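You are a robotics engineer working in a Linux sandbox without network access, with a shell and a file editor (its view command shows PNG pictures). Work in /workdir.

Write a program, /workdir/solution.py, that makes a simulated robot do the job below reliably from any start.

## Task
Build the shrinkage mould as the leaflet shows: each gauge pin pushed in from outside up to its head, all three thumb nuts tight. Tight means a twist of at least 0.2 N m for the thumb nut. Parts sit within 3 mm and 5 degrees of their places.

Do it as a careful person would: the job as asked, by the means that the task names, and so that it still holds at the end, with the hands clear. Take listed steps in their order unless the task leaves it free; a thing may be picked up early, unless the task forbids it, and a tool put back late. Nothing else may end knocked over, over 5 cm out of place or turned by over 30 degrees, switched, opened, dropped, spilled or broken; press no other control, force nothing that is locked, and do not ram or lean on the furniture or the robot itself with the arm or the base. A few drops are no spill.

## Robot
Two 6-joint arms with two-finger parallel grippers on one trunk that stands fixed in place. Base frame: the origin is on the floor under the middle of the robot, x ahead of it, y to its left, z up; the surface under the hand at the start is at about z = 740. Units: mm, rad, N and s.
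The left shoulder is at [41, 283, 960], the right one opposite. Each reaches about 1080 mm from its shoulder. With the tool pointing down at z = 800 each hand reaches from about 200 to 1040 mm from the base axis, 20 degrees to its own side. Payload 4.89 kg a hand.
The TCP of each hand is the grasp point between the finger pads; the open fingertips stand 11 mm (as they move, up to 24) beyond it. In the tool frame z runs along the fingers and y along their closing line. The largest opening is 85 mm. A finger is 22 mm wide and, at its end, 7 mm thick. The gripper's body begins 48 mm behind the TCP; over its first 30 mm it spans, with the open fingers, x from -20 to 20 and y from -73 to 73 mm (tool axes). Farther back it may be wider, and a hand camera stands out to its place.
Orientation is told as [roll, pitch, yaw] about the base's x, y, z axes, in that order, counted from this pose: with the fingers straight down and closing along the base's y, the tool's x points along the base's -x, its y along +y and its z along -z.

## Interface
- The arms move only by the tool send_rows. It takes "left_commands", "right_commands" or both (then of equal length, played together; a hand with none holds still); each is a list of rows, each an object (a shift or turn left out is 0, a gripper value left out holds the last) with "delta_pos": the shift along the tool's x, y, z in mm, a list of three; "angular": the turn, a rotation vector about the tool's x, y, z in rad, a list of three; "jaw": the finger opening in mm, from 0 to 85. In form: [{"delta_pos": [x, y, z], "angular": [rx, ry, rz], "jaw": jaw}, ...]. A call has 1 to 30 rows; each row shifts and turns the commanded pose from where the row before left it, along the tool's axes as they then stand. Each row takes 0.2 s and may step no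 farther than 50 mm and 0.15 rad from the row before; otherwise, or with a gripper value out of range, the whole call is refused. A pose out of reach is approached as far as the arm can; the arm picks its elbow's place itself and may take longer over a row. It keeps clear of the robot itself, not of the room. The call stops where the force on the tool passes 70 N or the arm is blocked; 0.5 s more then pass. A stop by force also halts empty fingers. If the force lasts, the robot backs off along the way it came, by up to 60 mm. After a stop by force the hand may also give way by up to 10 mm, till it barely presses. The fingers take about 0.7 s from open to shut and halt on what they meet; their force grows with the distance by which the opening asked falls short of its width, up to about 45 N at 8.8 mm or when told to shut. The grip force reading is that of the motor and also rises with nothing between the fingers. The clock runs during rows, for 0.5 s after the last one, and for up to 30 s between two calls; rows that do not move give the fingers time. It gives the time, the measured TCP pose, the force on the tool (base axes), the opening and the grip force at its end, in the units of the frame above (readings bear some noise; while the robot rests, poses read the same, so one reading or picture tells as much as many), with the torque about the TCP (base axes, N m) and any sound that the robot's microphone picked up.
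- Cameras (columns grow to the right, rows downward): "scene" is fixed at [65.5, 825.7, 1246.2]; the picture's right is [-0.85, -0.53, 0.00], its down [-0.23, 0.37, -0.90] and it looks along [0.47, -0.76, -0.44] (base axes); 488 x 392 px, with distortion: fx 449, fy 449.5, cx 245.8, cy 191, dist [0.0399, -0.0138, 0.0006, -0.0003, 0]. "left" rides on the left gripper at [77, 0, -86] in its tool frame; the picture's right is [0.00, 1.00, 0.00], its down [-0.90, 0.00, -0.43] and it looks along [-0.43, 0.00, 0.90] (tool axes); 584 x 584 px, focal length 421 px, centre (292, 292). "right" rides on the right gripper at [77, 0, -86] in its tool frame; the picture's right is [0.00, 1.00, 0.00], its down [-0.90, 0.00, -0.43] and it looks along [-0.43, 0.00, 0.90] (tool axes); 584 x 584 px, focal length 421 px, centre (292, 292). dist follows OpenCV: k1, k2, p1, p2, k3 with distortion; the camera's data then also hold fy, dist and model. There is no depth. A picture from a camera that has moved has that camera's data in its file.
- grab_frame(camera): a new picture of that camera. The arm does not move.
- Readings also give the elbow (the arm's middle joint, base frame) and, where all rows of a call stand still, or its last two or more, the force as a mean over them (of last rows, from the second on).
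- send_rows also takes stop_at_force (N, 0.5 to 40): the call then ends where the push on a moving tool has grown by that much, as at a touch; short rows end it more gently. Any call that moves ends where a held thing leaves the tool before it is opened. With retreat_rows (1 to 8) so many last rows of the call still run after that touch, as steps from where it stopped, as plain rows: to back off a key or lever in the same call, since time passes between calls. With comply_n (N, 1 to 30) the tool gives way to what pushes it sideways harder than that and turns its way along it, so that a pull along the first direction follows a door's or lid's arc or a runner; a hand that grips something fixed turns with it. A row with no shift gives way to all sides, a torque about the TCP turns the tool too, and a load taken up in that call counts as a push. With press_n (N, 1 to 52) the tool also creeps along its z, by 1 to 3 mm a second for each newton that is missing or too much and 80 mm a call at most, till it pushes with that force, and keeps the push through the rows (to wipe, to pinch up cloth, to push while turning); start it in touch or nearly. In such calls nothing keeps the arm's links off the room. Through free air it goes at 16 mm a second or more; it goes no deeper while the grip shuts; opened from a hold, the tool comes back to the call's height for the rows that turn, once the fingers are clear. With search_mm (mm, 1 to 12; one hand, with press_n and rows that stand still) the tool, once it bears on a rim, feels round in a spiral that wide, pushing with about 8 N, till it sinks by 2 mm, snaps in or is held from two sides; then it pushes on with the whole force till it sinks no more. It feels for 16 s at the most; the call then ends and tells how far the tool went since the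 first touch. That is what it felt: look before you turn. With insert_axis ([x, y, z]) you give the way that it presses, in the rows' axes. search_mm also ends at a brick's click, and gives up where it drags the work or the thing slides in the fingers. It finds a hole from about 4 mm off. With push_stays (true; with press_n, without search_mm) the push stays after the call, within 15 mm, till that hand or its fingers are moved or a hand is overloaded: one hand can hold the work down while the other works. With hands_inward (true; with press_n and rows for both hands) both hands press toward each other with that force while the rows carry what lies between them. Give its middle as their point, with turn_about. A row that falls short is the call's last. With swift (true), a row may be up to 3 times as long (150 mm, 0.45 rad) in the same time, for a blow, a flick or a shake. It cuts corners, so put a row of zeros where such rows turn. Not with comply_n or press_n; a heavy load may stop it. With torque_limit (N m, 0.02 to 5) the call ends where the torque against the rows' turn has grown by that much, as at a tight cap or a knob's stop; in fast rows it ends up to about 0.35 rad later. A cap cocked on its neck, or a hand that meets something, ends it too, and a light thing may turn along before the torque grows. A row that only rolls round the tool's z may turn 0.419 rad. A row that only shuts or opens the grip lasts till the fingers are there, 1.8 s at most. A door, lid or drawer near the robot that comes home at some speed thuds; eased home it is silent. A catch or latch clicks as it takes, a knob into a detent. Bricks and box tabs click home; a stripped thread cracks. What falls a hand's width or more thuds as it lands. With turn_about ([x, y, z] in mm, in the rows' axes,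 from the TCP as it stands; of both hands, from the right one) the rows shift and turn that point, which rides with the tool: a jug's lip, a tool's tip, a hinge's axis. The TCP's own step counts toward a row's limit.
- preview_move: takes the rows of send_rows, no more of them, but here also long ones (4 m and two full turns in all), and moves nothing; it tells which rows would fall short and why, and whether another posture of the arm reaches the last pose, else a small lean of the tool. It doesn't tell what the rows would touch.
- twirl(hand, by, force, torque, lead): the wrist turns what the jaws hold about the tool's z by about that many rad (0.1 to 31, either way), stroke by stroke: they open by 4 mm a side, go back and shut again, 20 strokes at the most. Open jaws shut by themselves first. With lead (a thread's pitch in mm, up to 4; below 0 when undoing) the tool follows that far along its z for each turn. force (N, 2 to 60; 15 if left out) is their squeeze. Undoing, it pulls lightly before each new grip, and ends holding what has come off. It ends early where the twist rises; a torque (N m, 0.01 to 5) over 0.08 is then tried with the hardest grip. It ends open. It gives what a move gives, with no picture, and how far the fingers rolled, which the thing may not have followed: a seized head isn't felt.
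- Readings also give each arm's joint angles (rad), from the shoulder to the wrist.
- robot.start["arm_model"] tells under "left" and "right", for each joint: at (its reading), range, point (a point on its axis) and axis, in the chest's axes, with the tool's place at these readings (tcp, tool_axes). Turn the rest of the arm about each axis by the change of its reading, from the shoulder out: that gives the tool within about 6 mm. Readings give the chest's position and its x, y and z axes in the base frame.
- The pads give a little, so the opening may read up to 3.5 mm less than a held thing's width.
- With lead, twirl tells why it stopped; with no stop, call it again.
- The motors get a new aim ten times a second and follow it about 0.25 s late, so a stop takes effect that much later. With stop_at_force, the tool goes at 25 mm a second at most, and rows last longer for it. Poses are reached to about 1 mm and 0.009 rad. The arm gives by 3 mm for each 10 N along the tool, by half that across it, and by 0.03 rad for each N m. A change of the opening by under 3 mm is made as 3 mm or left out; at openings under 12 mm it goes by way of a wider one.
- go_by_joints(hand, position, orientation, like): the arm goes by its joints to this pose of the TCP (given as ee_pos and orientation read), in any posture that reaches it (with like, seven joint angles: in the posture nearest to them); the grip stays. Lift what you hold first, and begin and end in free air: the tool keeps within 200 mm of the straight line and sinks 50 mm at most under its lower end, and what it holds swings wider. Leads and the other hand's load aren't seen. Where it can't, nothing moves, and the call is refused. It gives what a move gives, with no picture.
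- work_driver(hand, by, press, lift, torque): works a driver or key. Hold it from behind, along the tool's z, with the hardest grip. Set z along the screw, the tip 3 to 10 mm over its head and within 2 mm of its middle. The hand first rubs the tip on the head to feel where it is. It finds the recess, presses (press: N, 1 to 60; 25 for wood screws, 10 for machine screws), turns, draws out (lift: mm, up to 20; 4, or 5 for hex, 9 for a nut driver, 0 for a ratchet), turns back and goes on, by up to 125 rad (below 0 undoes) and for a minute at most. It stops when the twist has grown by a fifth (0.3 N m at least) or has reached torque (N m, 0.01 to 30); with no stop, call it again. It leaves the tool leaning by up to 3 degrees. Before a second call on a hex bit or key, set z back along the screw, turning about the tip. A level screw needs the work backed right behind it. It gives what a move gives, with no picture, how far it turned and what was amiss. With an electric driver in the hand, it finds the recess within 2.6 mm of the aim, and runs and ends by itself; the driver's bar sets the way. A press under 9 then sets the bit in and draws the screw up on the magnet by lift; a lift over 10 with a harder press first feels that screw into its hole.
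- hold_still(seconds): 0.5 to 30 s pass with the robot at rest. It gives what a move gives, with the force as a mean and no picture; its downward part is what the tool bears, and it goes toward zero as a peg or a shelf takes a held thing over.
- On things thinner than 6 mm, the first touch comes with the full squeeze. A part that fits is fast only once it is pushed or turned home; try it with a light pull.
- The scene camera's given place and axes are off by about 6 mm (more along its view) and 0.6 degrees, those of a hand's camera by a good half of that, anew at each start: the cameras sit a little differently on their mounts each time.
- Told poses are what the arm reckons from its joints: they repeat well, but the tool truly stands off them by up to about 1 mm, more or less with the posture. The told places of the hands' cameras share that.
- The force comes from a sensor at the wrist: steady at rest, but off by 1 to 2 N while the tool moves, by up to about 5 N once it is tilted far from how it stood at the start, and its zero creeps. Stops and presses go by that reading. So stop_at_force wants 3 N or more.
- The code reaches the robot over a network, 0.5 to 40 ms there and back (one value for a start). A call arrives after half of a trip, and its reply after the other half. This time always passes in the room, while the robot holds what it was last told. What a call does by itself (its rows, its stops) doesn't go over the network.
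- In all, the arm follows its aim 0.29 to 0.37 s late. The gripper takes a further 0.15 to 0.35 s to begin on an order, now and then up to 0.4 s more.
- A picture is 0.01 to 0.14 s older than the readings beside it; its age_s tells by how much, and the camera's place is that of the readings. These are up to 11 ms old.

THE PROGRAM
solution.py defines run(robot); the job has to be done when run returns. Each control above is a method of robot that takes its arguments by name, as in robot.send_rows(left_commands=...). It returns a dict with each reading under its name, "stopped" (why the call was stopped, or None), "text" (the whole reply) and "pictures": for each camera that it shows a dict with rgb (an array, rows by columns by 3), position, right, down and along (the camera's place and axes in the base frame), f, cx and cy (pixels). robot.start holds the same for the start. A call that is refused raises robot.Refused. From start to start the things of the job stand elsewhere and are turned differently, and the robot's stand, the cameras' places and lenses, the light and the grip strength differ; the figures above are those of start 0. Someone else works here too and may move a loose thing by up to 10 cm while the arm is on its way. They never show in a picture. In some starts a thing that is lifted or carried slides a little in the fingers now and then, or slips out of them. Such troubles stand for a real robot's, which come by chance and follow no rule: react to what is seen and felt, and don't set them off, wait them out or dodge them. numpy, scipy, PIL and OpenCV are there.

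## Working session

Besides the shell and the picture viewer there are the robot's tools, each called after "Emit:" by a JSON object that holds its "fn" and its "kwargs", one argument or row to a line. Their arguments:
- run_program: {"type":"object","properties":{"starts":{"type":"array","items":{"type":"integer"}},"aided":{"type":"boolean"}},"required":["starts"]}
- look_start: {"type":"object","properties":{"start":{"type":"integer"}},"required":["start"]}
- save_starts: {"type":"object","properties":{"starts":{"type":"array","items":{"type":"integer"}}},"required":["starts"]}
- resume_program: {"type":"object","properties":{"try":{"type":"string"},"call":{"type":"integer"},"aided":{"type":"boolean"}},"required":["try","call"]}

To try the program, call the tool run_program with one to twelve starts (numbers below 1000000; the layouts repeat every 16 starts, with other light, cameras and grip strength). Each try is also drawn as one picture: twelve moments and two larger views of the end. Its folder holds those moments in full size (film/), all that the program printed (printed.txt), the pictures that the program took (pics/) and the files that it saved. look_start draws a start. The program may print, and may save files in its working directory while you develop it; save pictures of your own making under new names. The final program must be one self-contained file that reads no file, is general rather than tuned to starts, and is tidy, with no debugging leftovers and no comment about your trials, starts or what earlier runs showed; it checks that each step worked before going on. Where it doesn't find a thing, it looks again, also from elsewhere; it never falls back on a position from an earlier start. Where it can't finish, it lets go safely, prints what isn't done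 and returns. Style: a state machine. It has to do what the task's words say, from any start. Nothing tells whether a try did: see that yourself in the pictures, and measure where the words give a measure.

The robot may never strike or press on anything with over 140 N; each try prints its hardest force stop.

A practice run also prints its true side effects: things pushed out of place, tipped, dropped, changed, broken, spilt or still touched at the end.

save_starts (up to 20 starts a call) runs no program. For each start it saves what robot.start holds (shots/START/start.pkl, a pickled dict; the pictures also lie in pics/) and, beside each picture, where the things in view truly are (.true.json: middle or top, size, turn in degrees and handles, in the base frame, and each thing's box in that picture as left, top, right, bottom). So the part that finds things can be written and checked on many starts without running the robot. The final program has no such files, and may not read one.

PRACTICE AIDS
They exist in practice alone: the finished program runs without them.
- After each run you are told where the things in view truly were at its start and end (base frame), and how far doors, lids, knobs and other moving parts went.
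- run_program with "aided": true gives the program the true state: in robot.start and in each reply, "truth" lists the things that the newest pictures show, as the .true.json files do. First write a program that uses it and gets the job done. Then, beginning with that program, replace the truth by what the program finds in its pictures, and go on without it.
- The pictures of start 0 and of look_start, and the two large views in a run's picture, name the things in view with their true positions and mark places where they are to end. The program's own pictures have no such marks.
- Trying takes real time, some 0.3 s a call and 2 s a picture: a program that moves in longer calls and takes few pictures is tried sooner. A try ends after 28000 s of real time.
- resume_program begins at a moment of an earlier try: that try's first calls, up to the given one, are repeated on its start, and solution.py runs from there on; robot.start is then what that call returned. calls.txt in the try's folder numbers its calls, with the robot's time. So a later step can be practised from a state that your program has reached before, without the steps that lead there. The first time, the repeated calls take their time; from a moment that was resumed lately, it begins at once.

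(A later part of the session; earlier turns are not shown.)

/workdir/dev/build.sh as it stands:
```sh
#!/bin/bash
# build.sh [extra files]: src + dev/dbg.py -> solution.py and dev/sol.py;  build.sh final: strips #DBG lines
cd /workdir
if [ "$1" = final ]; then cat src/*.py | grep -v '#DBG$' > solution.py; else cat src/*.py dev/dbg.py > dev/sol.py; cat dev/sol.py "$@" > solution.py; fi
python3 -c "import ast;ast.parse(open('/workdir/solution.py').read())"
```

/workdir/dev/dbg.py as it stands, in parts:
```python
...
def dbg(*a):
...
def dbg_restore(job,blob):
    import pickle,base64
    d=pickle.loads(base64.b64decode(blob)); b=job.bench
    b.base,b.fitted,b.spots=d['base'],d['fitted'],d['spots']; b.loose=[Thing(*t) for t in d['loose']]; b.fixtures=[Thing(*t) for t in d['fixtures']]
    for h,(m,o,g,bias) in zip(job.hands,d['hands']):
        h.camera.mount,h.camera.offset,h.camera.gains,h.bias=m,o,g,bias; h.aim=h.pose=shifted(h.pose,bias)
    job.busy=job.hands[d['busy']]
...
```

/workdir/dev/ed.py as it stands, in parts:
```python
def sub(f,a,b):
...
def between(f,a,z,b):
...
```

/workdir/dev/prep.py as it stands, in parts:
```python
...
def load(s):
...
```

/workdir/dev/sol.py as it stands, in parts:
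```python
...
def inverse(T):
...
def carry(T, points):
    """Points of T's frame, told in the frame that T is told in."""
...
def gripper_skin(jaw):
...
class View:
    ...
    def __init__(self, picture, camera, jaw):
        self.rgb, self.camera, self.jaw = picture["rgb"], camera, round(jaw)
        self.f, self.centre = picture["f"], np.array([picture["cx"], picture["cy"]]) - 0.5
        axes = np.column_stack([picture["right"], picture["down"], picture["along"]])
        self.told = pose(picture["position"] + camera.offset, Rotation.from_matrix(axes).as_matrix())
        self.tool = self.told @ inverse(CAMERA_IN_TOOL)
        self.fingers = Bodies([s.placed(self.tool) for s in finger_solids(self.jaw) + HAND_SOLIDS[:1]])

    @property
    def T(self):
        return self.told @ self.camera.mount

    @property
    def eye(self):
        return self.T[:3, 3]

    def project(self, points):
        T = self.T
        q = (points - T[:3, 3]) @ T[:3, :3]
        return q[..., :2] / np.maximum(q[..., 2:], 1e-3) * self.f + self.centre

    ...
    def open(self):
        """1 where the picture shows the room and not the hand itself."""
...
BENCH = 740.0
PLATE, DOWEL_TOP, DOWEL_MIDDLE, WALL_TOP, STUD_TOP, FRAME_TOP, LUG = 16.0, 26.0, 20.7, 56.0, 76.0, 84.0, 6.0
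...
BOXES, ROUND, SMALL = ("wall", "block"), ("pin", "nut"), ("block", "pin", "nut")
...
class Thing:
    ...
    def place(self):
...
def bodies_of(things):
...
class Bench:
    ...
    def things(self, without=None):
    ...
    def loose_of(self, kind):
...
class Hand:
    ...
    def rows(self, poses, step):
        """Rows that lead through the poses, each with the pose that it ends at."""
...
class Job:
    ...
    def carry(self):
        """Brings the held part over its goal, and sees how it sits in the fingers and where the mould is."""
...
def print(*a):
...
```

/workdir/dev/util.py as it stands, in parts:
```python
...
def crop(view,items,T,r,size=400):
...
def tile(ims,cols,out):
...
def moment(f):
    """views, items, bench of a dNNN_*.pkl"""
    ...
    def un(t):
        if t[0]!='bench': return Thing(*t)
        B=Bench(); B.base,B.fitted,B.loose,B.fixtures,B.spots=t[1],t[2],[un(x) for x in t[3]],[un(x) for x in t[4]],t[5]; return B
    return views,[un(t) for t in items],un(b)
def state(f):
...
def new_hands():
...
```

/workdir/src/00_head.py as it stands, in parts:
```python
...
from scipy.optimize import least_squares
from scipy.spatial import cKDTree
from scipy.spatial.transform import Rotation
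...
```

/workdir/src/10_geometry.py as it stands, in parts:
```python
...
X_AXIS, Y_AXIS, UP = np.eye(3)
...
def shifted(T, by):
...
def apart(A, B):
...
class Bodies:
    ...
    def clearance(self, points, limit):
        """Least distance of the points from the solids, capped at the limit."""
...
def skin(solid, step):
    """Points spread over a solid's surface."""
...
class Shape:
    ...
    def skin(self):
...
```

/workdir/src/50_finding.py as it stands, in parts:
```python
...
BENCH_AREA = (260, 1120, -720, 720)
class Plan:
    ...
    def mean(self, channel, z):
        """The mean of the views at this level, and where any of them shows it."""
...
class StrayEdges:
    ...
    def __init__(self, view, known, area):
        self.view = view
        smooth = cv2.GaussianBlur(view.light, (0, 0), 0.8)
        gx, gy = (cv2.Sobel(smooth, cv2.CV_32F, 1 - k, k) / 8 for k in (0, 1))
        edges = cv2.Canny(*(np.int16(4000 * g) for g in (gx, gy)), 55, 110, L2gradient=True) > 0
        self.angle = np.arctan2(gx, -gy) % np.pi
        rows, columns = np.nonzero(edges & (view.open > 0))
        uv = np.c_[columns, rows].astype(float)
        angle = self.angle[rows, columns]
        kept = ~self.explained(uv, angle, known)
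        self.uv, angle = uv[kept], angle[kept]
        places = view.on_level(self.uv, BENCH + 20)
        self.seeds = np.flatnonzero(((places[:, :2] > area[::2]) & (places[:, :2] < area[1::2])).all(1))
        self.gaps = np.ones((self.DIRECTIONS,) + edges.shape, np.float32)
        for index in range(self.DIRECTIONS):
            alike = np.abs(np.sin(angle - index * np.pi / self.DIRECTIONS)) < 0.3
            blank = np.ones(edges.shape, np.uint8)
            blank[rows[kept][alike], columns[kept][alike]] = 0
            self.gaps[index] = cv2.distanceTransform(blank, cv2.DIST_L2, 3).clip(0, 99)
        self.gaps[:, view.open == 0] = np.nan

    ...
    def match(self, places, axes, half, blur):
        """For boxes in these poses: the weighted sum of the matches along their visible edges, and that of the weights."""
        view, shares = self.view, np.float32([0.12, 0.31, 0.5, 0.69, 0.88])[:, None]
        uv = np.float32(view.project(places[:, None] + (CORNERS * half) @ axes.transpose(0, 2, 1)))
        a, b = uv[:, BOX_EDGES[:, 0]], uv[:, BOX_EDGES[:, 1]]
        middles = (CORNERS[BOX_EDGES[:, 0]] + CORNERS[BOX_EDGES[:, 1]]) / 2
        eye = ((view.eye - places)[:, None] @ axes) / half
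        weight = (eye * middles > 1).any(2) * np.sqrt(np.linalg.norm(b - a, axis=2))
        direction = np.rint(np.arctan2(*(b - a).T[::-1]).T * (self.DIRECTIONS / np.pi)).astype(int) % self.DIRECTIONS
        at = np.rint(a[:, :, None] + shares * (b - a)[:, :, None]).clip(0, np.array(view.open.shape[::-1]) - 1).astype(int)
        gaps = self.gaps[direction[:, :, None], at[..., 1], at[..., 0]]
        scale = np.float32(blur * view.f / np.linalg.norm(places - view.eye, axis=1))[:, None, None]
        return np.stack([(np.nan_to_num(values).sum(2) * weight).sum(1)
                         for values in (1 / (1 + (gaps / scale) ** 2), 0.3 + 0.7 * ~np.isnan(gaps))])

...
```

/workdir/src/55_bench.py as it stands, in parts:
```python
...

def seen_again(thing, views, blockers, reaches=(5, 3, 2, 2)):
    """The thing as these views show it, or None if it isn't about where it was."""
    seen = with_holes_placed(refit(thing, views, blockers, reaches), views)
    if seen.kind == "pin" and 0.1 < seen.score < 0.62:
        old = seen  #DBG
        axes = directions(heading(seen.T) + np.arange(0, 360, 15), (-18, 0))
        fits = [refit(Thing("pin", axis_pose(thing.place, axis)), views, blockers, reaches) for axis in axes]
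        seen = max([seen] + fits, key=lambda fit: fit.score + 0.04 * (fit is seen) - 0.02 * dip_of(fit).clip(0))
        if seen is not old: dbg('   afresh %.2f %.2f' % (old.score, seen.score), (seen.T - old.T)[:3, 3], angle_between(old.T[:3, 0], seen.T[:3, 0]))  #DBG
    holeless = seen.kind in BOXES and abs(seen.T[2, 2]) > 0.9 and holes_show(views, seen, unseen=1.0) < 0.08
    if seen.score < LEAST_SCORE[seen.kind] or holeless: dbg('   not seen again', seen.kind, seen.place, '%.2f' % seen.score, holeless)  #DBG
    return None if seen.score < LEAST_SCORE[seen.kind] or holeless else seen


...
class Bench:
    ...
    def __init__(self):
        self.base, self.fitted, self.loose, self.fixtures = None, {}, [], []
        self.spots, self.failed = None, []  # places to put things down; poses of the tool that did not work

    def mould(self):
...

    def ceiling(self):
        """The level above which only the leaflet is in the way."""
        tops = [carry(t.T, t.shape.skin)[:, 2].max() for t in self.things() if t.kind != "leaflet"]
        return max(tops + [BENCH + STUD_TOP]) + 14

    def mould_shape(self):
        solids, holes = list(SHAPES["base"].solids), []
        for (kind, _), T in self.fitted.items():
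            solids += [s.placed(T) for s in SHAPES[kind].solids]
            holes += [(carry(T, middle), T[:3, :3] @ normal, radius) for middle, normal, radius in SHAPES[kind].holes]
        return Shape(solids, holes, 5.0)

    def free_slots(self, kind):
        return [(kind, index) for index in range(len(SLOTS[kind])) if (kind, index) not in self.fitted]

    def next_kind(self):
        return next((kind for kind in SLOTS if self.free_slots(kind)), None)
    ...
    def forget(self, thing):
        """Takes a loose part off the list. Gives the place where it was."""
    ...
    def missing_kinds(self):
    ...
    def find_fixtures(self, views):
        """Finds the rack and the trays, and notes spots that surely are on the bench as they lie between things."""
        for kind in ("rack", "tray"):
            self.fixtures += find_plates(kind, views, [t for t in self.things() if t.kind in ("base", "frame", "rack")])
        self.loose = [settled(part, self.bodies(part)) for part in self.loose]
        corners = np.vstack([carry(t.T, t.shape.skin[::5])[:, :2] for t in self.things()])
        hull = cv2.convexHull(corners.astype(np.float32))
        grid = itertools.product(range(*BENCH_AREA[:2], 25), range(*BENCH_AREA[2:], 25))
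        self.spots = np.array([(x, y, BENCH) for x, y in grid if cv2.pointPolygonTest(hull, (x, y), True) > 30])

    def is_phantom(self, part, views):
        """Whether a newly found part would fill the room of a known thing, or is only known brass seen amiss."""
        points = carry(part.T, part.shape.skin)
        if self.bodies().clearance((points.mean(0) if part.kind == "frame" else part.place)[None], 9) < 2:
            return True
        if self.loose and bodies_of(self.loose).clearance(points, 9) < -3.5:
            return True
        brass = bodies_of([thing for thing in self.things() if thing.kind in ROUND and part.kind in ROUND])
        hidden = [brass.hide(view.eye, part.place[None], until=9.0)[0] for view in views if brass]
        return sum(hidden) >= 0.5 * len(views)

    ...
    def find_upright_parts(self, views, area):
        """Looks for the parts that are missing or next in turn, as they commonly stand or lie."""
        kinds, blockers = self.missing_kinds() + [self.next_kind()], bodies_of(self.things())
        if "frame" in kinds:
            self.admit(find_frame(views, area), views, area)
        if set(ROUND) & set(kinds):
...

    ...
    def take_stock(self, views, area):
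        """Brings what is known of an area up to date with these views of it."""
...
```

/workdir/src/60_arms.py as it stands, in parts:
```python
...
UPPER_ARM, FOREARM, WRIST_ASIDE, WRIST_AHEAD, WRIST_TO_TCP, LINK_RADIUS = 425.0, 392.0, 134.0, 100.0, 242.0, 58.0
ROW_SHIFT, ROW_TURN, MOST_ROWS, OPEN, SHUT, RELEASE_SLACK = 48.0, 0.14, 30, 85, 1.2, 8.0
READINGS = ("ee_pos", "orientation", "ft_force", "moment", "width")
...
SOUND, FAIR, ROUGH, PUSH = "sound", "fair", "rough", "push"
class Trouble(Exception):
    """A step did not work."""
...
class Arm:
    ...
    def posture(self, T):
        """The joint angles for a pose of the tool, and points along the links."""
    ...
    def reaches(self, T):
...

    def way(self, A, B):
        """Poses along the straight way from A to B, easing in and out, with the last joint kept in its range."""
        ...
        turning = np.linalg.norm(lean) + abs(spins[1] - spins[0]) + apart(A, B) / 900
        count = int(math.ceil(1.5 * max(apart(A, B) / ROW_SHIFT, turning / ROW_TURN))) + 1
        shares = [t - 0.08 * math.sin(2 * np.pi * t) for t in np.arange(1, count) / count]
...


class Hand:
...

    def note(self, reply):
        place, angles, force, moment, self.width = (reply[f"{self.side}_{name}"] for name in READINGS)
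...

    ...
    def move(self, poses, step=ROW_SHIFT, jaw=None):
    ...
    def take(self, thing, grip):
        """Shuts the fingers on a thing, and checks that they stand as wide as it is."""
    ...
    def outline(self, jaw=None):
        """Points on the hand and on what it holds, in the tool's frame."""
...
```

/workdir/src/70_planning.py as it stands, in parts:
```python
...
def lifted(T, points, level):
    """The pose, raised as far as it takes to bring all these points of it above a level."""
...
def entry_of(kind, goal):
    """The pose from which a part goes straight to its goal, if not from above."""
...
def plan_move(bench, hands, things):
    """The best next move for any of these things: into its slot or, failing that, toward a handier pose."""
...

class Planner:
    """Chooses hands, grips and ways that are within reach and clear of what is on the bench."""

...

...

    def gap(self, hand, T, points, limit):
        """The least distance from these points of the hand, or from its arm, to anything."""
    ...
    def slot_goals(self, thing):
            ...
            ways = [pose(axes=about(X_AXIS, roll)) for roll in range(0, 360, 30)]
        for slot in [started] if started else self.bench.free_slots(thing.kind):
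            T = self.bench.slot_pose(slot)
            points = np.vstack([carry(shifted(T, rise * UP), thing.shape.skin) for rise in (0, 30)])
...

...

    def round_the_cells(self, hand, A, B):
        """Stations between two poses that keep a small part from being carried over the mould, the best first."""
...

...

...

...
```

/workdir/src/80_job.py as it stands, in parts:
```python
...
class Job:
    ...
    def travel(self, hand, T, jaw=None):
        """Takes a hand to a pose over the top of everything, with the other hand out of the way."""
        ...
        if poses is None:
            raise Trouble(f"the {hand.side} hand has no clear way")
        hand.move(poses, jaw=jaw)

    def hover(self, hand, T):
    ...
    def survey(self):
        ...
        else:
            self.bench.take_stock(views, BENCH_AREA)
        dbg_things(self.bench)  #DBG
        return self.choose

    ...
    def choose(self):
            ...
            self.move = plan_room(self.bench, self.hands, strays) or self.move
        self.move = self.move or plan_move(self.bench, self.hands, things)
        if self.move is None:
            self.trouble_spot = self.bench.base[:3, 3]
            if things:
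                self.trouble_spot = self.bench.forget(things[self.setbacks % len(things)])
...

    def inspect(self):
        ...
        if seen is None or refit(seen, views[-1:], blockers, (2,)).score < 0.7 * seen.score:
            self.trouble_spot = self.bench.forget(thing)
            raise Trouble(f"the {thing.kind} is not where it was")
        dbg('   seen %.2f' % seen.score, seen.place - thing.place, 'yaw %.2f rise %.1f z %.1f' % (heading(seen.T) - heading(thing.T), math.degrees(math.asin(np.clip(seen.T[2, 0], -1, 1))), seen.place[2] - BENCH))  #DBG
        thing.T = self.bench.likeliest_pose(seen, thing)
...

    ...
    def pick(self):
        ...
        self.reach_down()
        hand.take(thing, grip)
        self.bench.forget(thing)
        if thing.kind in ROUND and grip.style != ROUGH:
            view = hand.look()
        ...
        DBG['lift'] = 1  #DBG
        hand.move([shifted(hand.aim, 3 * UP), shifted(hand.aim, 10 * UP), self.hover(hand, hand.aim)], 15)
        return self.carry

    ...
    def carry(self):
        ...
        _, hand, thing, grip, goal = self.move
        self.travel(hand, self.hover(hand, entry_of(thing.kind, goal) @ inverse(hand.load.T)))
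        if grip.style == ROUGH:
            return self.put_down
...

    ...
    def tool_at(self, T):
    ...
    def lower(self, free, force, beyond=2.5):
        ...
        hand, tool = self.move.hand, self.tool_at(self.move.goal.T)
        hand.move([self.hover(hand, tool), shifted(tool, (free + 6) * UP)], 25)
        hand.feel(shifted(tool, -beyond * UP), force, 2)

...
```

```bash
cd /workdir; grep -n "MOVE left pin at \[455. 158" -A26 runs/014_start57/log.txt | cut -d- -f2- | grep -v "^\[\|state at" | cut -c1-200 | head -22; cat > /tmp/f58.py <<'E'
import sys; sys.path.insert(0,'/workdir/dev')
from util import *
from builtins import print
ims=[]
for f in ('runs/014_start58/d077_search.pkl','runs/014_start57/d062_inspect.pkl'):
    views,items,b=moment(f)
    p=min(b.loose_of('pin'),key=lambda t:np.linalg.norm(t.place[:2]-((687,122) if '58' in f else (455,158))))
    print(f,p.place,p.T[:3,0],carry(inverse(b.base),p.place),b.base[:3,:3].T@p.T[:3,0])
    ims+=[crop(v,[(t.shape,t.T,(0,0,255) if t is p else (0,255,0)) for t in b.things()],p.T,70,450) for v in views[:2]]
tile(ims,2,'/tmp/a.jpg')
E
python3 /tmp/f58.py
```

```text
> ('pin', 4) cost 9.5 grip 4.0 open 20 held [ 6.5  0.  21. ] lean 0/0 cpu 120
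   call {'stop_at_force': 5} stopped in row 2 (left hand): the force on the tool changed by as much as was asked; the commanded pose now lies on the row's line, as far along as the tool got [-0.1 -1.3
pick: the fingers met something on their way to the pin
TROUBLE left [461.41 157.13 813.64] 19.5 996.4
   -> d063_search.jpg
> ('pin', 4) cost 13.0 grip 4.0 open 20 held [ 6.5  0.  21. ] lean 0/0 cpu 124
   -> d064_inspect.jpg
   seen 0.67 [-0.08  0.11  0.15] yaw 0.15 rise 0.3 z 7.7
> ('pin', 4) cost 12.6 grip 4.0 open 20 held [ 6.5  0.  21. ] lean 0/0 cpu 124
   call {'stop_at_force': 5} stopped in row 2 (left hand): the force on the tool changed by as much as was asked; the commanded pose now lies on the row's line, as far along as the tool got [-0.2 -1. 
pick: the fingers met something on their way to the pin
TROUBLE left [461.62 157.22 813.67] 19.5 1039.3
   found pin 0.76 [514.68  69.49 747.5 ] [ 0.04 -0.    1.  ] yaw -124 []
   -> d065_search.jpg
   MOVE left pin at [515.  69. 748.] -> ('pin', 4) cost 3.2 grip 0.0 open 29 held [-6.5  0.  19.3] lean 0/0 cpu 129
   -> d066_inspect.jpg
   seen 0.80 [ 0.43 -0.19  1.14] yaw 0.91 rise 0.4 z 8.6
   MOVE left pin at [515.  69. 748.] -> ('pin', 4) cost 2.5 grip 0.0 open 29 held [-6.5  0.  19.3] lean 0/0 cpu 129
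   width 15.2 [-0.7 -0.7  0.3] [-0.61  0.31 -0.1 ]
   taken -0.7 0.38
   -> d067_taken.jpg
   brass -0.1 0.39
runs/014_start58/d077_search.pkl [687.41 122.13 747.5 ] [-0.18 -0.98  0.  ] [ 40.2  204.84   7.81] [-0.14 -0.99  0.  ]
runs/014_start57/d062_inspect.pkl [454.14 157.15 747.5 ] [-0.99  0.12  0.  ] [135.68 254.19   7.62] [0.22 0.98 0.  ]
```

View /tmp/a.jpg

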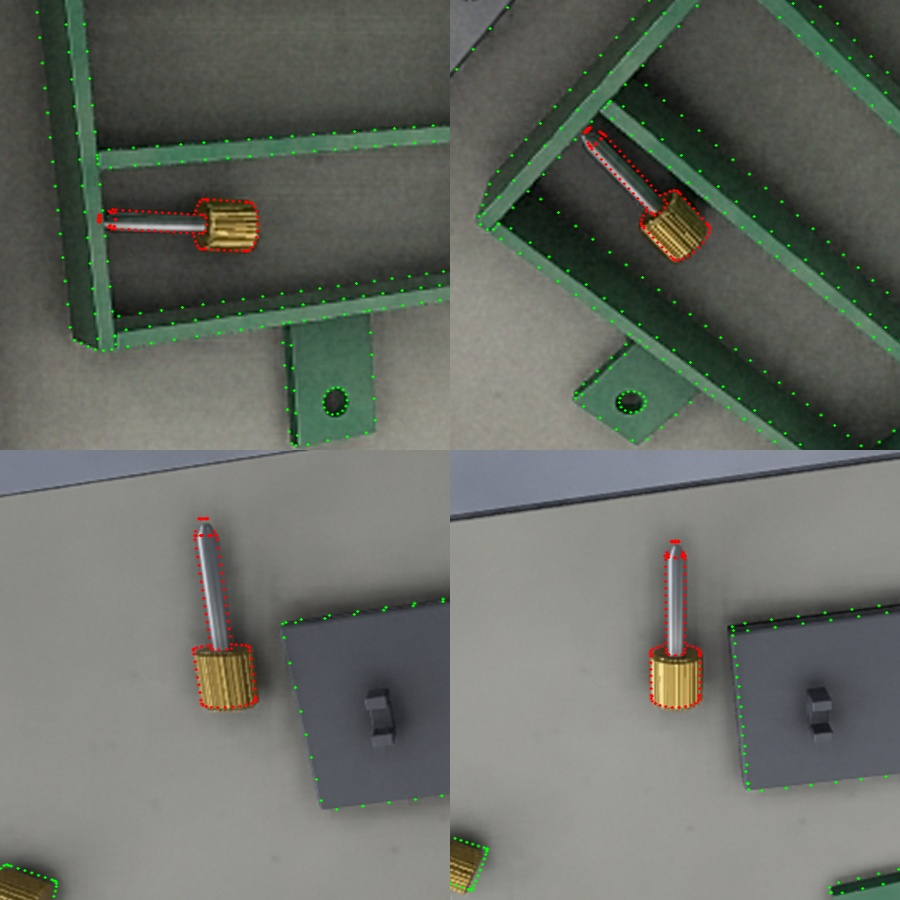

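```bash
cd /workdir; for s in 49 50 52 53 54 56 58 59; do grep -B5 -A9 "did not shut" runs/014_start$s/log.txt | grep "MOVE\|width\|found pin\|did not shut" | cut -c1-130 | sed "s/^/$s/"; done | head -40; for s in 49 50 52 53 54; do echo -n "$s: "; grep "^[a-z_]*: " runs/014_start$s/log.txt | grep -v "slipped out" | uniq -c | tr -s ' ' | tr '\n' ';'; grep "^clock" runs/014_start$s/log.txt; done; for s in 49 50 52 53 54 58; do echo -n "$s "; grep "stroke .* 0\.[2-4][0-9] \(True\|False\)" runs/014_start$s/log.txt | awk '{printf "%s/%s/%s/%s  ", $3,$4,$(NF-1),$NF}'; echo; done
```

```text
56   MOVE left pin at [460. 352. 748.] -> ('pin', 0) cost 3.6 grip 0.0 open 29 held [-6.5  0.  19.3] lean 0/0 cpu 111
56   width 0.0 [-0.3  0.1 -0.2] [ 0.16  0.19 -0.36]
56pick: the fingers did not shut on the pin
56   found pin 0.76 [420.12 543.09 745.97] [0.01 0.   1.  ] yaw 111 []
56   found pin 0.67 [463.25 291.63 747.61] [0.03 0.   1.  ] yaw 99 []
58   MOVE left pin at [658. 320. 748.] -> ('pin', 2) cost 3.2 grip 0.0 open 29 held [-6.5  0.  19.3] lean 0/0 cpu 120
58   width 0.0 [-0.2 -0.3  0. ] [-0.13 -0.13 -0.97]
58pick: the fingers did not shut on the pin
58   found pin 0.68 [722.63 331.49 747.51] [-0.07 -0.    1.  ] yaw 54 []
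58   MOVE left pin at [723. 331. 748.] -> ('pin', 2) cost 3.6 grip 0.0 open 29 held [-6.5  0.  19.3] lean 0/0 cpu 126
58   MOVE right pin at [535. -17. 799.] -> [460. -55. 748.] cost 7.8 grip 5.0 open 29 held [ 6.5  0.  22.5] lean 0/0 cpu 268
58   width 0.0 [ 0.  -0.1  0.5] [-0.17  0.06 -0.36]
58pick: the fingers did not shut on the pin
58   found pin 0.72 [687.14 120.67 751.04] [-0.08 -0.    1.  ] yaw -100 []
59   MOVE right pin at [458. 269. 756.] -> ('pin', 4) cost 3.2 grip 0.7 open 23 held [ 6.5  0.  19.3] lean 0/0 cpu 98
59   width 5.9 [-0.3 -0.8  0.3] [-0.27  0.07  0.22]
59pick: the fingers did not shut on the pin
59   found pin 0.35 [460.05 269.77 756.38] [ 0.07 -0.    1.  ] yaw 62 []
59   MOVE left pin at [436. -38. 748.] -> ('pin', 0) cost 7.6 grip 2.0 open 20 held [ 6.5  0.  19.3] lean 0/0 cpu 117
59   MOVE right pin at [460. 271. 756.] -> [550. 230. 748.] cost 4.2 grip 3.0 open 29 held [ 6.   0.  19.3] lean 0/0 cpu 124
59   width 5.9 [ 0.1 -0.6  0.8] [0.06 0.41 0.75]
59pick: the fingers did not shut on the pin
59   found pin 0.66 [433.67 481.28 745.6 ] [ 0.03 -0.    1.  ] yaw -129 []
59   found pin 0.70 [474.28 294.94 756.22] [0.02 0.   1.  ] yaw -120 []
49: clock 2496 cpu 192
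50:  1 inspect: the block is not where it was; 1 carry: the nut has slid in the fingers;clock 2617 cpu 210
52: clock 2437 cpu 172
53: clock 2406 cpu 134
54: clock 2121 cpu 128
49 0.32/True/-0.15/29.6  0.32/True/-0.21/29.6  0.32/False/0.01/29.8  0.45/False/0.03/29.9  0.32/False/-0.01/29.5  0.32/True/0.01/29.8  
50 0.32/True/-0.05/29.2  0.32/True/-0.19/28.4  0.32/True/-0.06/28.6  
52 0.32/True/-0.02/34.7  0.32/True/-0.08/34.6  0.32/True/-0.07/34.5  
53 0.32/False/0.15/23.3  0.45/False/-0.03/22.4  0.27/False/0.00/23.0  0.24/True/-0.02/22.9  0.32/False/0.15/22.8  0.45/False/0.21/22.6  0.27/True/-0.04/22.3  0.32/False/0.11/22.7  0.45/False/0.00/22.7  0.27/True/0.00/23.0  
54 0.32/True/-0.23/37.8  0.32/True/-0.08/38.1  0.32/True/-0.17/37.9  
58 0.32/True/-0.24/44.6  0.32/True/-0.03/44.9  0.32/True/0.01/45.0  
```

```bash
cd /workdir; grep -n "MOVE right pin at \[458. 269" -B5 -A4 runs/014_start59/log.txt | cut -c1-160; grep -n "pin .* \[4[57][0-9]\.[0-9 ]* 2[0-9][0-9]" runs/014_start59/log.txt | cut -c1-150 | head; sed -n '/^def brassy/,/^def greenest_pose/p' src/50_finding.py
```

```text
472-   state at clock 858.0
473-   MOVE right pin at [458. 270. 756.] -> ('pin', 4) cost 3.3 grip 0.0 open 29 held [ 6.5  0.  19.3] lean 0/0 cpu 94
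474-[inspect]
475-   -> d061_inspect.jpg
476-   seen 0.61 [ 0.1  -0.88  0.85] yaw -1.37 rise 3.0 z 16.4
477:   MOVE right pin at [458. 269. 756.] -> ('pin', 4) cost 3.2 grip 0.7 open 23 held [ 6.5  0.  19.3] lean 0/0 cpu 98
478-[pick]
479-   width 5.9 [-0.3 -0.8  0.3] [-0.27  0.07  0.22]
480-pick: the fingers did not shut on the pin
481-TROUBLE right [461.34 274.62 774.98] 22.9 875.8
12:   found pin 0.67 [458.26 269.81 756.58] [ 0.03 -0.    1.  ] yaw -119 []
33:   pin 0.67 [458.26 269.81 755.5 ] yaw -119 rise 0.0
473:   MOVE right pin at [458. 270. 756.] -> ('pin', 4) cost 3.3 grip 0.0 open 29 held [ 6.5  0.  19.3] lean 0/0 cpu 94
477:   MOVE right pin at [458. 269. 756.] -> ('pin', 4) cost 3.2 grip 0.7 open 23 held [ 6.5  0.  19.3] lean 0/0 cpu 98
527:   found pin 0.70 [474.28 294.94 756.22] [0.02 0.   1.  ] yaw -120 []
531:   MOVE left pin at [474. 295. 756.] -> ('pin', 4) cost 3.4 grip 0.0 open 29 held [ 6.5  0.  19.3] lean 0/0 cpu 132
535:   MOVE left pin at [475. 294. 756.] -> ('pin', 4) cost 3.1 grip 0.0 open 29 held [ 6.5  0.  19.3] lean 0/0 cpu 133
def brassy(view):
    return np.clip((view.brass - 0.25) / 0.3, 0, 1)


def brass_spots(views, area):
    """Places on the bench where a pin's head or a nut may be."""
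    plan, spots = Plan(views, area, 1.5), []
    for z in (BENCH + 12, BENCH + 28, BENCH + 60):
        cover = cv2.GaussianBlur(plan.mean(brassy, z)[0], (0, 0), 4.5 / plan.cell)
        peaks = (cover > 0.45) & (cover == cv2.dilate(cover, np.ones((9, 9))))
        spots += [(value, np.r_[xy, z]) for value, xy in zip(cover[peaks], plan.xy[peaks])]
    kept = []
    for _, spot in sorted(spots, key=lambda s: -s[0] + s[1][2] / 400):
        if all(np.linalg.norm((spot - other)[:2]) > 11 for other in kept):
            kept.append(spot)
    return kept


def across(view, points, axes):
    """Directions square to the axes and to the view's sight lines."""
    return unit(np.cross(axes, points - view.eye))


def mean_in_views(views, values_in):
    """Mean over the views of what values_in(view) gives as (values, where they count)."""
    total, count = 0, 0
    for view in views:
        values, shown = values_in(view)
        total, count = total + values * shown, count + shown
    return total / np.maximum(count, 1)


def axis_pose(place, axis):
    """A pose whose x lies along the axis and whose y is level."""
    side = unit(np.cross(UP, axis)) if abs(axis[2]) < 0.999 else Y_AXIS
    return pose(place, np.column_stack([axis, side, np.cross(axis, side)]))


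def directions(yaws, rises):
    yaw, rise = (np.radians(a).ravel() for a in np.meshgrid(yaws, rises))
    return np.stack([np.cos(yaw) * np.cos(rise), np.sin(yaw) * np.cos(rise), np.sin(rise)], 1)


def brass_match(views, shape, places, axes):
    """How well a round part's brass, and no other brass beside it, shows at each of these poses."""
    rods = [(s.T[0, 3] + k * s.half[2], s.half[0]) for s in shape.solids if s.look == "brass" for k in (-0.6, 0.6)]
    along, radius = (np.repeat(column, 5) for column in np.array(rods).T)
    out = np.tile([-1, 0, 0, 0, 1], len(rods)) * 3 + np.tile([-1, -0.7, 0, 0.7, 1], len(rods)) * radius
    wanted = np.tile([-1, 1, 1, 1, -1], len(rods))

    def values_in(view):
        spine = places[:, None] + along[:, None] * axes[:, None]
        uv = view.project(spine + out[:, None] * across(view, spine, axes[:, None]))
        return (2 * sample(brassy(view), uv) - 1) * wanted, sample(view.open, uv) > 0.99

    return mean_in_views(views, values_in).mean(1)


def shaft_match(views, places, axes):
    """How plainly a pin's steel shaft shows from each of these heads along each of these axes."""
    along, out = np.arange(13, 35, 3.0), np.arange(-4.5, 4.6, 1.5)

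    def values_in(view):
        spine = places[:, None] + along[:, None] * axes[:, None]
        uv = view.project(spine[:, :, None] + out[:, None] * across(view, spine, axes[:, None])[:, :, None])
        light = sample(view.light, uv)
        bar = light - (light[..., :1] + (light[..., -1:] - light[..., :1]) * np.linspace(0, 1, len(out)))
        usual = np.median(bar, axis=1)
        steady = np.ptp(usual, axis=1) - 1.5 * np.abs(bar - usual[:, None]).mean((1, 2))
        steady -= 0.5 * np.abs(np.median(light[..., 0] - light[..., -1], axis=1))
        return np.minimum(steady, 0.6) - sample(brassy(view), uv).mean((1, 2)), (sample(view.open, uv) > 0.99).all((1, 2))

    return mean_in_views(views, values_in)


def fit_nut(views, spot, blockers):
    shape = SHAPES["nut"]
    axes = np.vstack([directions(range(0, 360, 12), [-6]), -UP, UP])
    steps = np.array(list(itertools.product(range(-15, 16, 3), range(-15, 16, 3), [0])))
    places = (spot + steps)[:, None] + 0 * axes
    places[..., 2] = max(spot[2] - 12, BENCH) + np.r_[np.full(len(axes) - 2, 13.5), 30, 5]
    places, axes = places.reshape(-1, 3), np.tile(axes, (len(steps), 1))
    match = brass_match(views, shape, places, axes)
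    fits = []
    for upright in (False, True):
        best = np.where((np.abs(axes[:, 2]) > 0.9) == upright, match, -1).argmax()
        if match[best] > 0.4:
            fits.append(refit(Thing("nut", axis_pose(places[best], axes[best])), views, blockers, (6, 4, 3, 2)))
    return max(fits, key=lambda thing: thing.score, default=None)


def fit_pin(views, spot, blockers):
    shape = SHAPES["pin"]
    steps = np.array(list(itertools.product(range(-4, 5, 2), range(-4, 5, 2), range(-4, 17, 4))))
    heads = np.repeat(spot + steps, 2, axis=0)
    match = brass_match(views, shape, heads, np.tile(np.eye(3)[:2], (len(steps), 1))).reshape(-1, 2).mean(1)
    head = (spot + steps)[(match - 0.004 * steps[:, 2]).argmax()]
    head = fit_edges(views, HEADS["pin"], pose(head), (3, 3, 2, 0, 0, 0), (5, 3), blockers=blockers)[0][:3, 3]
    head[2] = max(head[2], BENCH + 7.5)
    axes = np.vstack([directions(range(0, 360, 4), (-22, -10, 0, 10, 22, 35, 50, 70)), UP])
    plain = shaft_match(views, head + 0 * axes, axes) - 0.08 * np.abs(axes[:, 2])
    fits, least = [], max(0.04, 0.3 * plain.max())
    while plain.max() >= least and len(fits) < 3:
        axis = axes[plain.argmax()]
        fits.append((refit(Thing("pin", axis_pose(head, axis)), views, blockers, (3, 2, 2)), plain.max()))
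        plain[axes @ axis > 0.8] = 0
    return max(fits, key=lambda fit: fit[0].score + 0.5 * fit[1], default=(None,))[0]


def find_brass(views, area, blockers=None):
    """Thumb nuts and gauge pins."""
    spots = [(spot, near) for spot in brass_spots(views, area) if (near := facing(views, pose(spot), 3))]
    nuts = distinct(filter(None, (fit_nut(near, spot, blockers) for spot, near in spots)), 18, 0.45)
    taken = bodies_of(nuts)
    pins = (fit_pin(near, spot, blockers) for spot, near in spots
            if taken is None or taken.clearance(spot[None], 9) > 5)
    return nuts + distinct(filter(None, pins), 12, 0.35)


def greenest_pose(views, T):
```

```bash
cd /workdir; rm -rf src_bak5; cp -r src src_bak5; cat dev/ed.py | head -20; cat > /tmp/e.py <<'E'
import sys; sys.path.insert(0,'/workdir/dev')
from ed import *
sub('00_head.py','from scipy.spatial import cKDTree','from scipy.spatial import ConvexHull, cKDTree')
sub('50_finding.py','self.gaps = np.ones((self.DIRECTIONS,) + edges.shape, np.float32)','self.gaps = np.ones((self.DIRECTIONS,) + edges.shape, np.float16)')
sub('50_finding.py','gaps = self.gaps[direction[:, :, None], at[..., 1], at[..., 0]]','gaps = np.float32(self.gaps[direction[:, :, None], at[..., 1], at[..., 0]])')
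# bench
sub('55_bench.py','''        self.spots, self.failed = None, []  # places to put things down; poses of the tool that did not work
''','''        self.rim, self.spots = None, None  # the outline round all things as they first lay, and places inside it
        self.failed = []  # poses of the tool that did not work
''')
between('55_bench.py','    def ceiling(self):','    def mould_shape','''    def ceiling(self):
        """The level above which only the leaflet is in the way."""
        return max([top_of(t) for t in self.things() if t.kind != "leaflet"] + [BENCH + STUD_TOP]) + 14

    def inside_rim(self, places):
        """How far these places at least are from the bench's edge."""
        return -(places[..., :2] @ self.rim[:, :2].T + self.rim[:, 2]).max(-1)

    def risk_of_fall(self, places):
        """How bad it is if a small part falls here, from where it may leave the bench or get into a narrow cell."""
        risk = 1 + 10 * np.exp(-np.maximum(self.inside_rim(places), -20) / 45)
        for T, weight in [(self.base, 7)] + [(frame.T, 3) for frame in self.loose_of("frame")]:
            risk += weight * (np.abs((places - T[:3, 3]) @ T[:3, :2]) < 100).all(-1)
        return risk

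''')
sub('55_bench.py','''def seen_again(thing''','''def top_of(thing):
    return carry(thing.T, thing.shape.skin)[:, 2].max()


def seen_again(thing''')
between('55_bench.py','        corners = np.vstack([carry(t.T, t.shape.skin[::5])','    def is_phantom','''        self.rim = ConvexHull(np.vstack([carry(t.T, t.shape.skin[::5])[:, :2] for t in self.things()])).equations
        grid = np.array(list(itertools.product(range(*BENCH_AREA[:2], 25), range(*BENCH_AREA[2:], 25), [BENCH])))
        self.spots = grid[self.inside_rim(grid) > 30]

''')
sub('55_bench.py','''        if "frame" in kinds:
''','''        if "frame" in self.missing_kinds():
''')
# arms
sub('60_arms.py','ROW_SHIFT, ROW_TURN, MOST_ROWS, OPEN, SHUT, RELEASE_SLACK = 48.0, 0.14, 30, 85, 1.2, 8.0','ROW_SHIFT, CARRYING_SHIFT, ROW_TURN, MOST_ROWS = 48.0, 20.0, 0.14, 30\nOPEN, SHUT, RELEASE_SLACK = 85, 1.2, 8.0')
sub('60_arms.py','def way(self, A, B):','def way(self, A, B, step):')
sub('60_arms.py','max(apart(A, B) / ROW_SHIFT, turning / ROW_TURN)','max(apart(A, B) / step, turning / ROW_TURN)')
sub('60_arms.py','''    def note(self, reply):''','''    @property
    def pace(self):
        return CARRYING_SHIFT if self.load else ROW_SHIFT

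    def note(self, reply):''')
# planning
sub('70_planning.py','''        for slot in [started] if started else self.bench.free_slots(thing.kind):
''','''        if thing.kind != self.bench.next_kind():
            return []
        for slot in [started] if started else self.bench.free_slots(thing.kind):
''')
sub('70_planning.py','''class Planner:''','''def plan_clearing(bench, hands, things):
    """A move that takes the frame aside, where it keeps the fingers from one of these things."""
    for frame in bench.loose_of("frame") if things and things[0].kind != "frame" else ():
        if bodies_of([frame]).clearance(np.array([thing.place for thing in things]), 30) < 30:
            return plan_move(bench, hands, [frame])
    return None


class Planner:''')
s=open('/workdir/src/70_planning.py').read(); i=s.index('    def round_the_cells')
open('/workdir/src/70_planning.py','w').write(s[:i]+'''    def safest_detours(self, hand, A, B):
        """Pairs of stations between two poses, along which a small part would best be carried, the best first.
        The tool turns between the two stations."""
        a, b = (carry(T, hand.load.T[:3, 3]) for T in (A, B))
        corners = carry(self.bench.base, [(x, y, 0) for x in (-130, 130) for y in (-135, 135)])
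        spots = self.bench.spots[((self.bench.spots[:, :2] - BENCH_AREA[::2]) % 75 == 0).all(1)]
        places = np.vstack([a, b, corners, spots]) * (1, 1, 0) + BENCH * UP
        firsts, seconds = ([shifted(T, (place - own) * (1, 1, 0)) for place in places] for T, own in ((A, a), (B, b)))
        risk = self.bench.risk_of_fall(np.linspace(places[:, None], places, 16)).mean(0)
        length = np.linalg.norm(places[:, None] - places, axis=2)
        turning = abs(hand.arm.posture(A)[0][5] - hand.arm.posture(B)[0][5]) * hand.pace / ROW_TURN
        there, on = (risk[end] * length[end] + 60 * (length[end] > 0) + [1e6 * (not hand.arm.reaches(T)) for T in poses]
                     for end, poses in enumerate((firsts, seconds)))
        cost = there[:, None] + risk * np.maximum(length, turning) + on
        best = np.unravel_index(np.argsort(cost, axis=None)[[0, 3, 12]], cost.shape)
        return [[firsts[i], seconds[j]] for i, j in zip(*best)]

    def kept_low(self, hand, poses, points, ends):
        """The poses, sunk as far as the things under them and the way's two ends allow, so that nothing falls far.
        They stay higher than any loose part, wherever that may be by now."""
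        floor, sinks = max([top_of(thing) for thing in self.bench.loose] + [BENCH + 22]) + 10, []
        for T in poses:
            lower = (shifted(T, -by * UP) for by in np.arange(carry(T, points)[:, 2].min() - floor, 0, -8)[::-1])
            clear = itertools.takewhile(lambda P: hand.arm.reaches(P) and self.gap(hand, P, points, 12) >= 12, lower)
            sinks.append(apart(T, [T, *clear][-1]))
        for index, end in zip((0, -1), ends):
            sinks[index] = min(sinks[index], apart(poses[index], end))
        along = np.cumsum([0] + [apart(*pair) for pair in itertools.pairwise(poses)])
        sinks = (sinks + 0.7 * np.maximum(np.abs(along[:, None] - along) - 15, 0)).min(1)
        return [shifted(T, -by * UP) for T, by in zip(poses, sinks)]

    def route(self, hand, B, jaw=None):
        """Poses that lead the hand up, across and down to B, or None."""
        points = np.vstack([hand.outline(jaw), gripper_skin(20)[::4]])
        A, (start, end) = hand.aim, (lifted(T, points, self.ceiling) for T in (hand.aim, B))
        if not (hand.arm.reaches(B) and hand.arm.reaches(end)):
            return None
        needed = min(self.gap(hand, T, points, 10) for T in (start, end)) - 1
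        small = hand.load is not None and hand.load.kind in SMALL
        drawn_in = [[shifted(T, (-min(pull, max(T[0, 3] - 450, 0)), 0, rise)) for T in (start, end)]
                    for pull, rise in ((0, 35), (70, 20), (-70, 30), (150, 20), (260, 40), (150, 200))]
        for detour in (self.safest_detours(hand, start, end) if small else []) + [[]] + drawn_in:
            legs = itertools.pairwise([start, *detour, end])
            across = [start] + [T for a, b in legs for T in hand.arm.way(a, b, hand.pace)]
            if all(hand.arm.reaches(T) and self.gap(hand, T, points, 10) > needed for T in across[1:]):
                across = self.kept_low(hand, across, points, (A, B)) if small else across
                return across[apart(A, across[0]) < 1:] + [B] * (apart(across[-1], B) > 0)
        return None
''')
# job
sub('80_job.py','''            raise Trouble(f"the {hand.side} hand has no clear way")
        hand.move(poses, jaw=jaw)''','''            raise Trouble(f"the {hand.side} hand has no clear way")
        hand.move(poses, hand.pace, jaw)''')
sub('80_job.py','''        self.move = self.move or plan_move(self.bench, self.hands, things)
''','''        self.move = self.move or plan_move(self.bench, self.hands, things)
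        if self.move is None or self.move.grip.style in (ROUGH, PUSH) and not self.move.goal.slot:
            self.move = plan_clearing(self.bench, self.hands, things) or self.move
''')
sub('80_job.py','''        hand.take(thing, grip)
        self.bench.forget(thing)
''','''        self.bench.forget(thing)
        hand.take(thing, grip)
''')
sub('80_job.py','hand.move([shifted(hand.aim, 3 * UP), shifted(hand.aim, 10 * UP), self.hover(hand, hand.aim)], 15)','hand.move([shifted(hand.aim, rise * UP) for rise in (3, 10, 20)], 15)')
sub('80_job.py','''        self.travel(hand, self.hover(hand, entry_of(thing.kind, goal) @ inverse(hand.load.T)))
''','''        tool, low = self.tool_at(entry_of(thing.kind, goal)), thing.kind in SMALL and not goal.slot
        self.travel(hand, shifted(tool, 42 * UP) if low else self.hover(hand, tool))
''')
sub('80_job.py','''        hand.move([self.hover(hand, tool), shifted(tool, (free + 6) * UP)], 25)
''','''        hand.move([shifted(tool, rise * UP) for rise in ((hand.aim - tool)[2, 3], free + 6)], hand.pace)
''')
sub('80_job.py','''            self.bench.take_stock(views, BENCH_AREA)
''','''            self.bench.take_stock(views, BENCH_AREA)
            self.setbacks += 2 * (self.bench.next_kind() in self.bench.missing_kinds())
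''')
E
python3 /tmp/e.py; grep -n "setbacks" src/*.py | cut -c1-140; grep -n "spots" dev/dbg.py dev/util.py | cut -c1-80; grep -n "^def apart" -A4 src/10_geometry.py
```

```text
def sub(f,a,b):
    f='/workdir/src/'+f; s=open(f).read(); assert s.count(a)==1,(f,a,s.count(a)); open(f,'w').write(s.replace(a,b))
def between(f,a,z,b):
    f='/workdir/src/'+f; s=open(f).read(); assert s.count(a)==1,(f,a,s.count(a)); i=s.index(a); j=s.index(z,i); open(f,'w').write(s[:i]+b+s[j:])
src/80_job.py:28:        self.setbacks, self.reviews, self.trouble_spot = 0, 0, None
src/80_job.py:42:                self.setbacks += 1
src/80_job.py:46:            if state and (self.setbacks >= MOST_SETBACKS or self.busy.clock > MOST_SECONDS):
src/80_job.py:77:        views, planner, first = [], Planner(self.bench), 2 * (self.setbacks // 2) % len(LOOKOUTS)
src/80_job.py:105:        offset = 25.0 * (self.setbacks % 3) * np.array([-1, 1, -1])
src/80_job.py:122:            self.setbacks += 2 * (self.bench.next_kind() in self.bench.missing_kinds())
src/80_job.py:168:                self.trouble_spot = self.bench.forget(things[self.setbacks % len(things)])
src/80_job.py:191:            self.setbacks += 1
src/80_job.py:240:        self.setbacks += 1
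src/80_job.py:319:        self.setbacks += 1
src/80_job.py:449:        self.setbacks, self.bench.failed = 0, []
dev/dbg.py:16:    pickle.dump(dict(base=b.base,fitted=b.fitted,loose=[(t.kind,t.
dev/dbg.py:22:    b.base,b.fitted,b.spots=d['base'],d['fitted'],d['spots']; b.lo
dev/dbg.py:35:    plain=lambda t:('bench',t.base,t.fitted,[plain(x) for x in t.l
dev/util.py:66:        B=Bench(); B.base,B.fitted,B.loose,B.fixtures,B.spots=t[1
dev/util.py:71:    b.base,b.fitted,b.spots=d['base'],d['fitted'],d['spots']; b.l
53:def apart(A, B):
54-    return float(np.linalg.norm(A[:3, 3] - B[:3, 3]))
55-
56-
57-def turned(A, B):
```

```bash
cd /workdir; sed -i 's/self.setbacks += 2 \* (self.bench.next_kind/self.setbacks += 3 * (self.bench.next_kind/' src/80_job.py
python3 - <<'E'
s=open('dev/dbg.py').read()
s=s.replace("    for h,(m,o,g,bias) in zip","    b.rim=ConvexHull(b.spots[:,:2]).equations-(0,0,38)\n    for h,(m,o,g,bias) in zip")
open('dev/dbg.py','w').write(s)
s=open('dev/util.py').read()
s=s.replace("t[5]; return B","t[5]; B.rim=ConvexHull(B.spots[:,:2]).equations-(0,0,38); return B").replace("for t in d['fixtures']]\n    return b","for t in d['fixtures']]\n    b.rim=ConvexHull(b.spots[:,:2]).equations-(0,0,38)\n    return b")
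open('dev/util.py','w').write(s)
E
dev/build.sh; cat > dev/t20.py <<'E'
"""routes of small parts on saved states, drawn from above"""
import sys; sys.path.insert(0,'/workdir/dev')
from util import *
from builtins import print
ims=[]
for run in sys.argv[1:]:
    im=np.full((440,720,3),255,np.uint8); px=lambda p:(int(360-p[1]/2),int(560-p[0]/2))
    first=True; cpu=[]; rows=[]; gaps=[]
    for f in sorted(glob.glob('runs/%s/state_*.pkl'%run)):
        b=state(f); k=b.next_kind()
        if first:
            first=False
            for t in b.things():
                for p in carry(t.T,t.shape.skin[::3]): cv2.circle(im,px(p),0,(170,170,170),-1)
            cv2.polylines(im,[cv2.convexHull(np.array([px(p) for p in b.spots]))],True,(0,200,200))
        if k not in SMALL or not b.loose_of(k): continue
        hands=new_hands(); m=plan_move(b,hands,b.loose_of(k))
        if m is None or m.grip.style==PUSH: continue
        thing,h=m.thing,m.hand; b.loose.remove(thing)
        h.aim=shifted(thing.T@inverse(m.grip.held),20*UP); h.load=Thing(k,m.grip.held); h.width=m.grip.width
        pts=np.vstack([h.outline(),gripper_skin(20)]); tool=entry_of(k,m.goal)@inverse(m.grip.held)
        B=lifted(tool,pts,b.ceiling()) if m.goal.slot else shifted(tool,42*UP)
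        t=time.process_time(); P=Planner(b); R=P.route(h,B); cpu.append(time.process_time()-t)
        if R is None: print('NONE',f); continue
        rs=h.rows(R,h.pace); rows.append(len(rs)); fine=[T for _,T in h.rows(R,4)]
        low=[carry(T,h.outline())[:,2].min()-BENCH for T in fine]
        gaps.append(min(P.gap(h,T,h.outline(),20) for T in fine if np.linalg.norm((T-h.aim)[:2,3])>2))
        for T,z in zip(fine,low): cv2.circle(im,px(carry(T,m.grip.held[:3,3])),1,(int(255-z*2.5),0,int(z*2.5)),-1)
    print(run,'cpu %.1f'%max(cpu),'rows',rows,'gap %.1f'%min(gaps)); ims.append(im)
tile(ims,2,'/tmp/a.png')
E
time python3 dev/t20.py 014_start48 014_start55 014_start57 014_start59 014_start51 014_start52
```

```text
014_start48 cpu 0.3 rows [45, 45, 42, 49, 43, 67] gap 12.7
014_start55 cpu 0.3 rows [27, 17, 17, 21, 38, 48, 50, 35, 35] gap 13.4
014_start57 cpu 0.3 rows [23, 24, 43, 43, 45, 74, 30, 58, 31, 58, 30, 39, 31, 22, 22, 26, 25, 22, 29, 29, 29, 29, 32, 29, 29] gap 12.7
014_start59 cpu 0.3 rows [19, 40, 40, 40, 34, 65, 71, 84, 25, 25, 25, 27, 18, 49, 16, 17, 13, 24, 46, 21] gap 13.8
014_start51 cpu 0.3 rows [29, 29, 29, 28, 34, 32, 27, 49, 26, 41, 25, 53, 61, 37, 40, 37, 56, 41, 43, 23] gap 11.6
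014_start52 cpu 0.3 rows [24, 28, 36, 56, 58, 44, 8, 15, 14, 35, 27, 11, 26, 42, 53, 18, 52, 27, 55, 48, 30, 25, 25, 19, 41, 44, 31, 33, 66] gap 11.4
real	1m10.590s
user	1m9.478s
sys	0m1.125s
```

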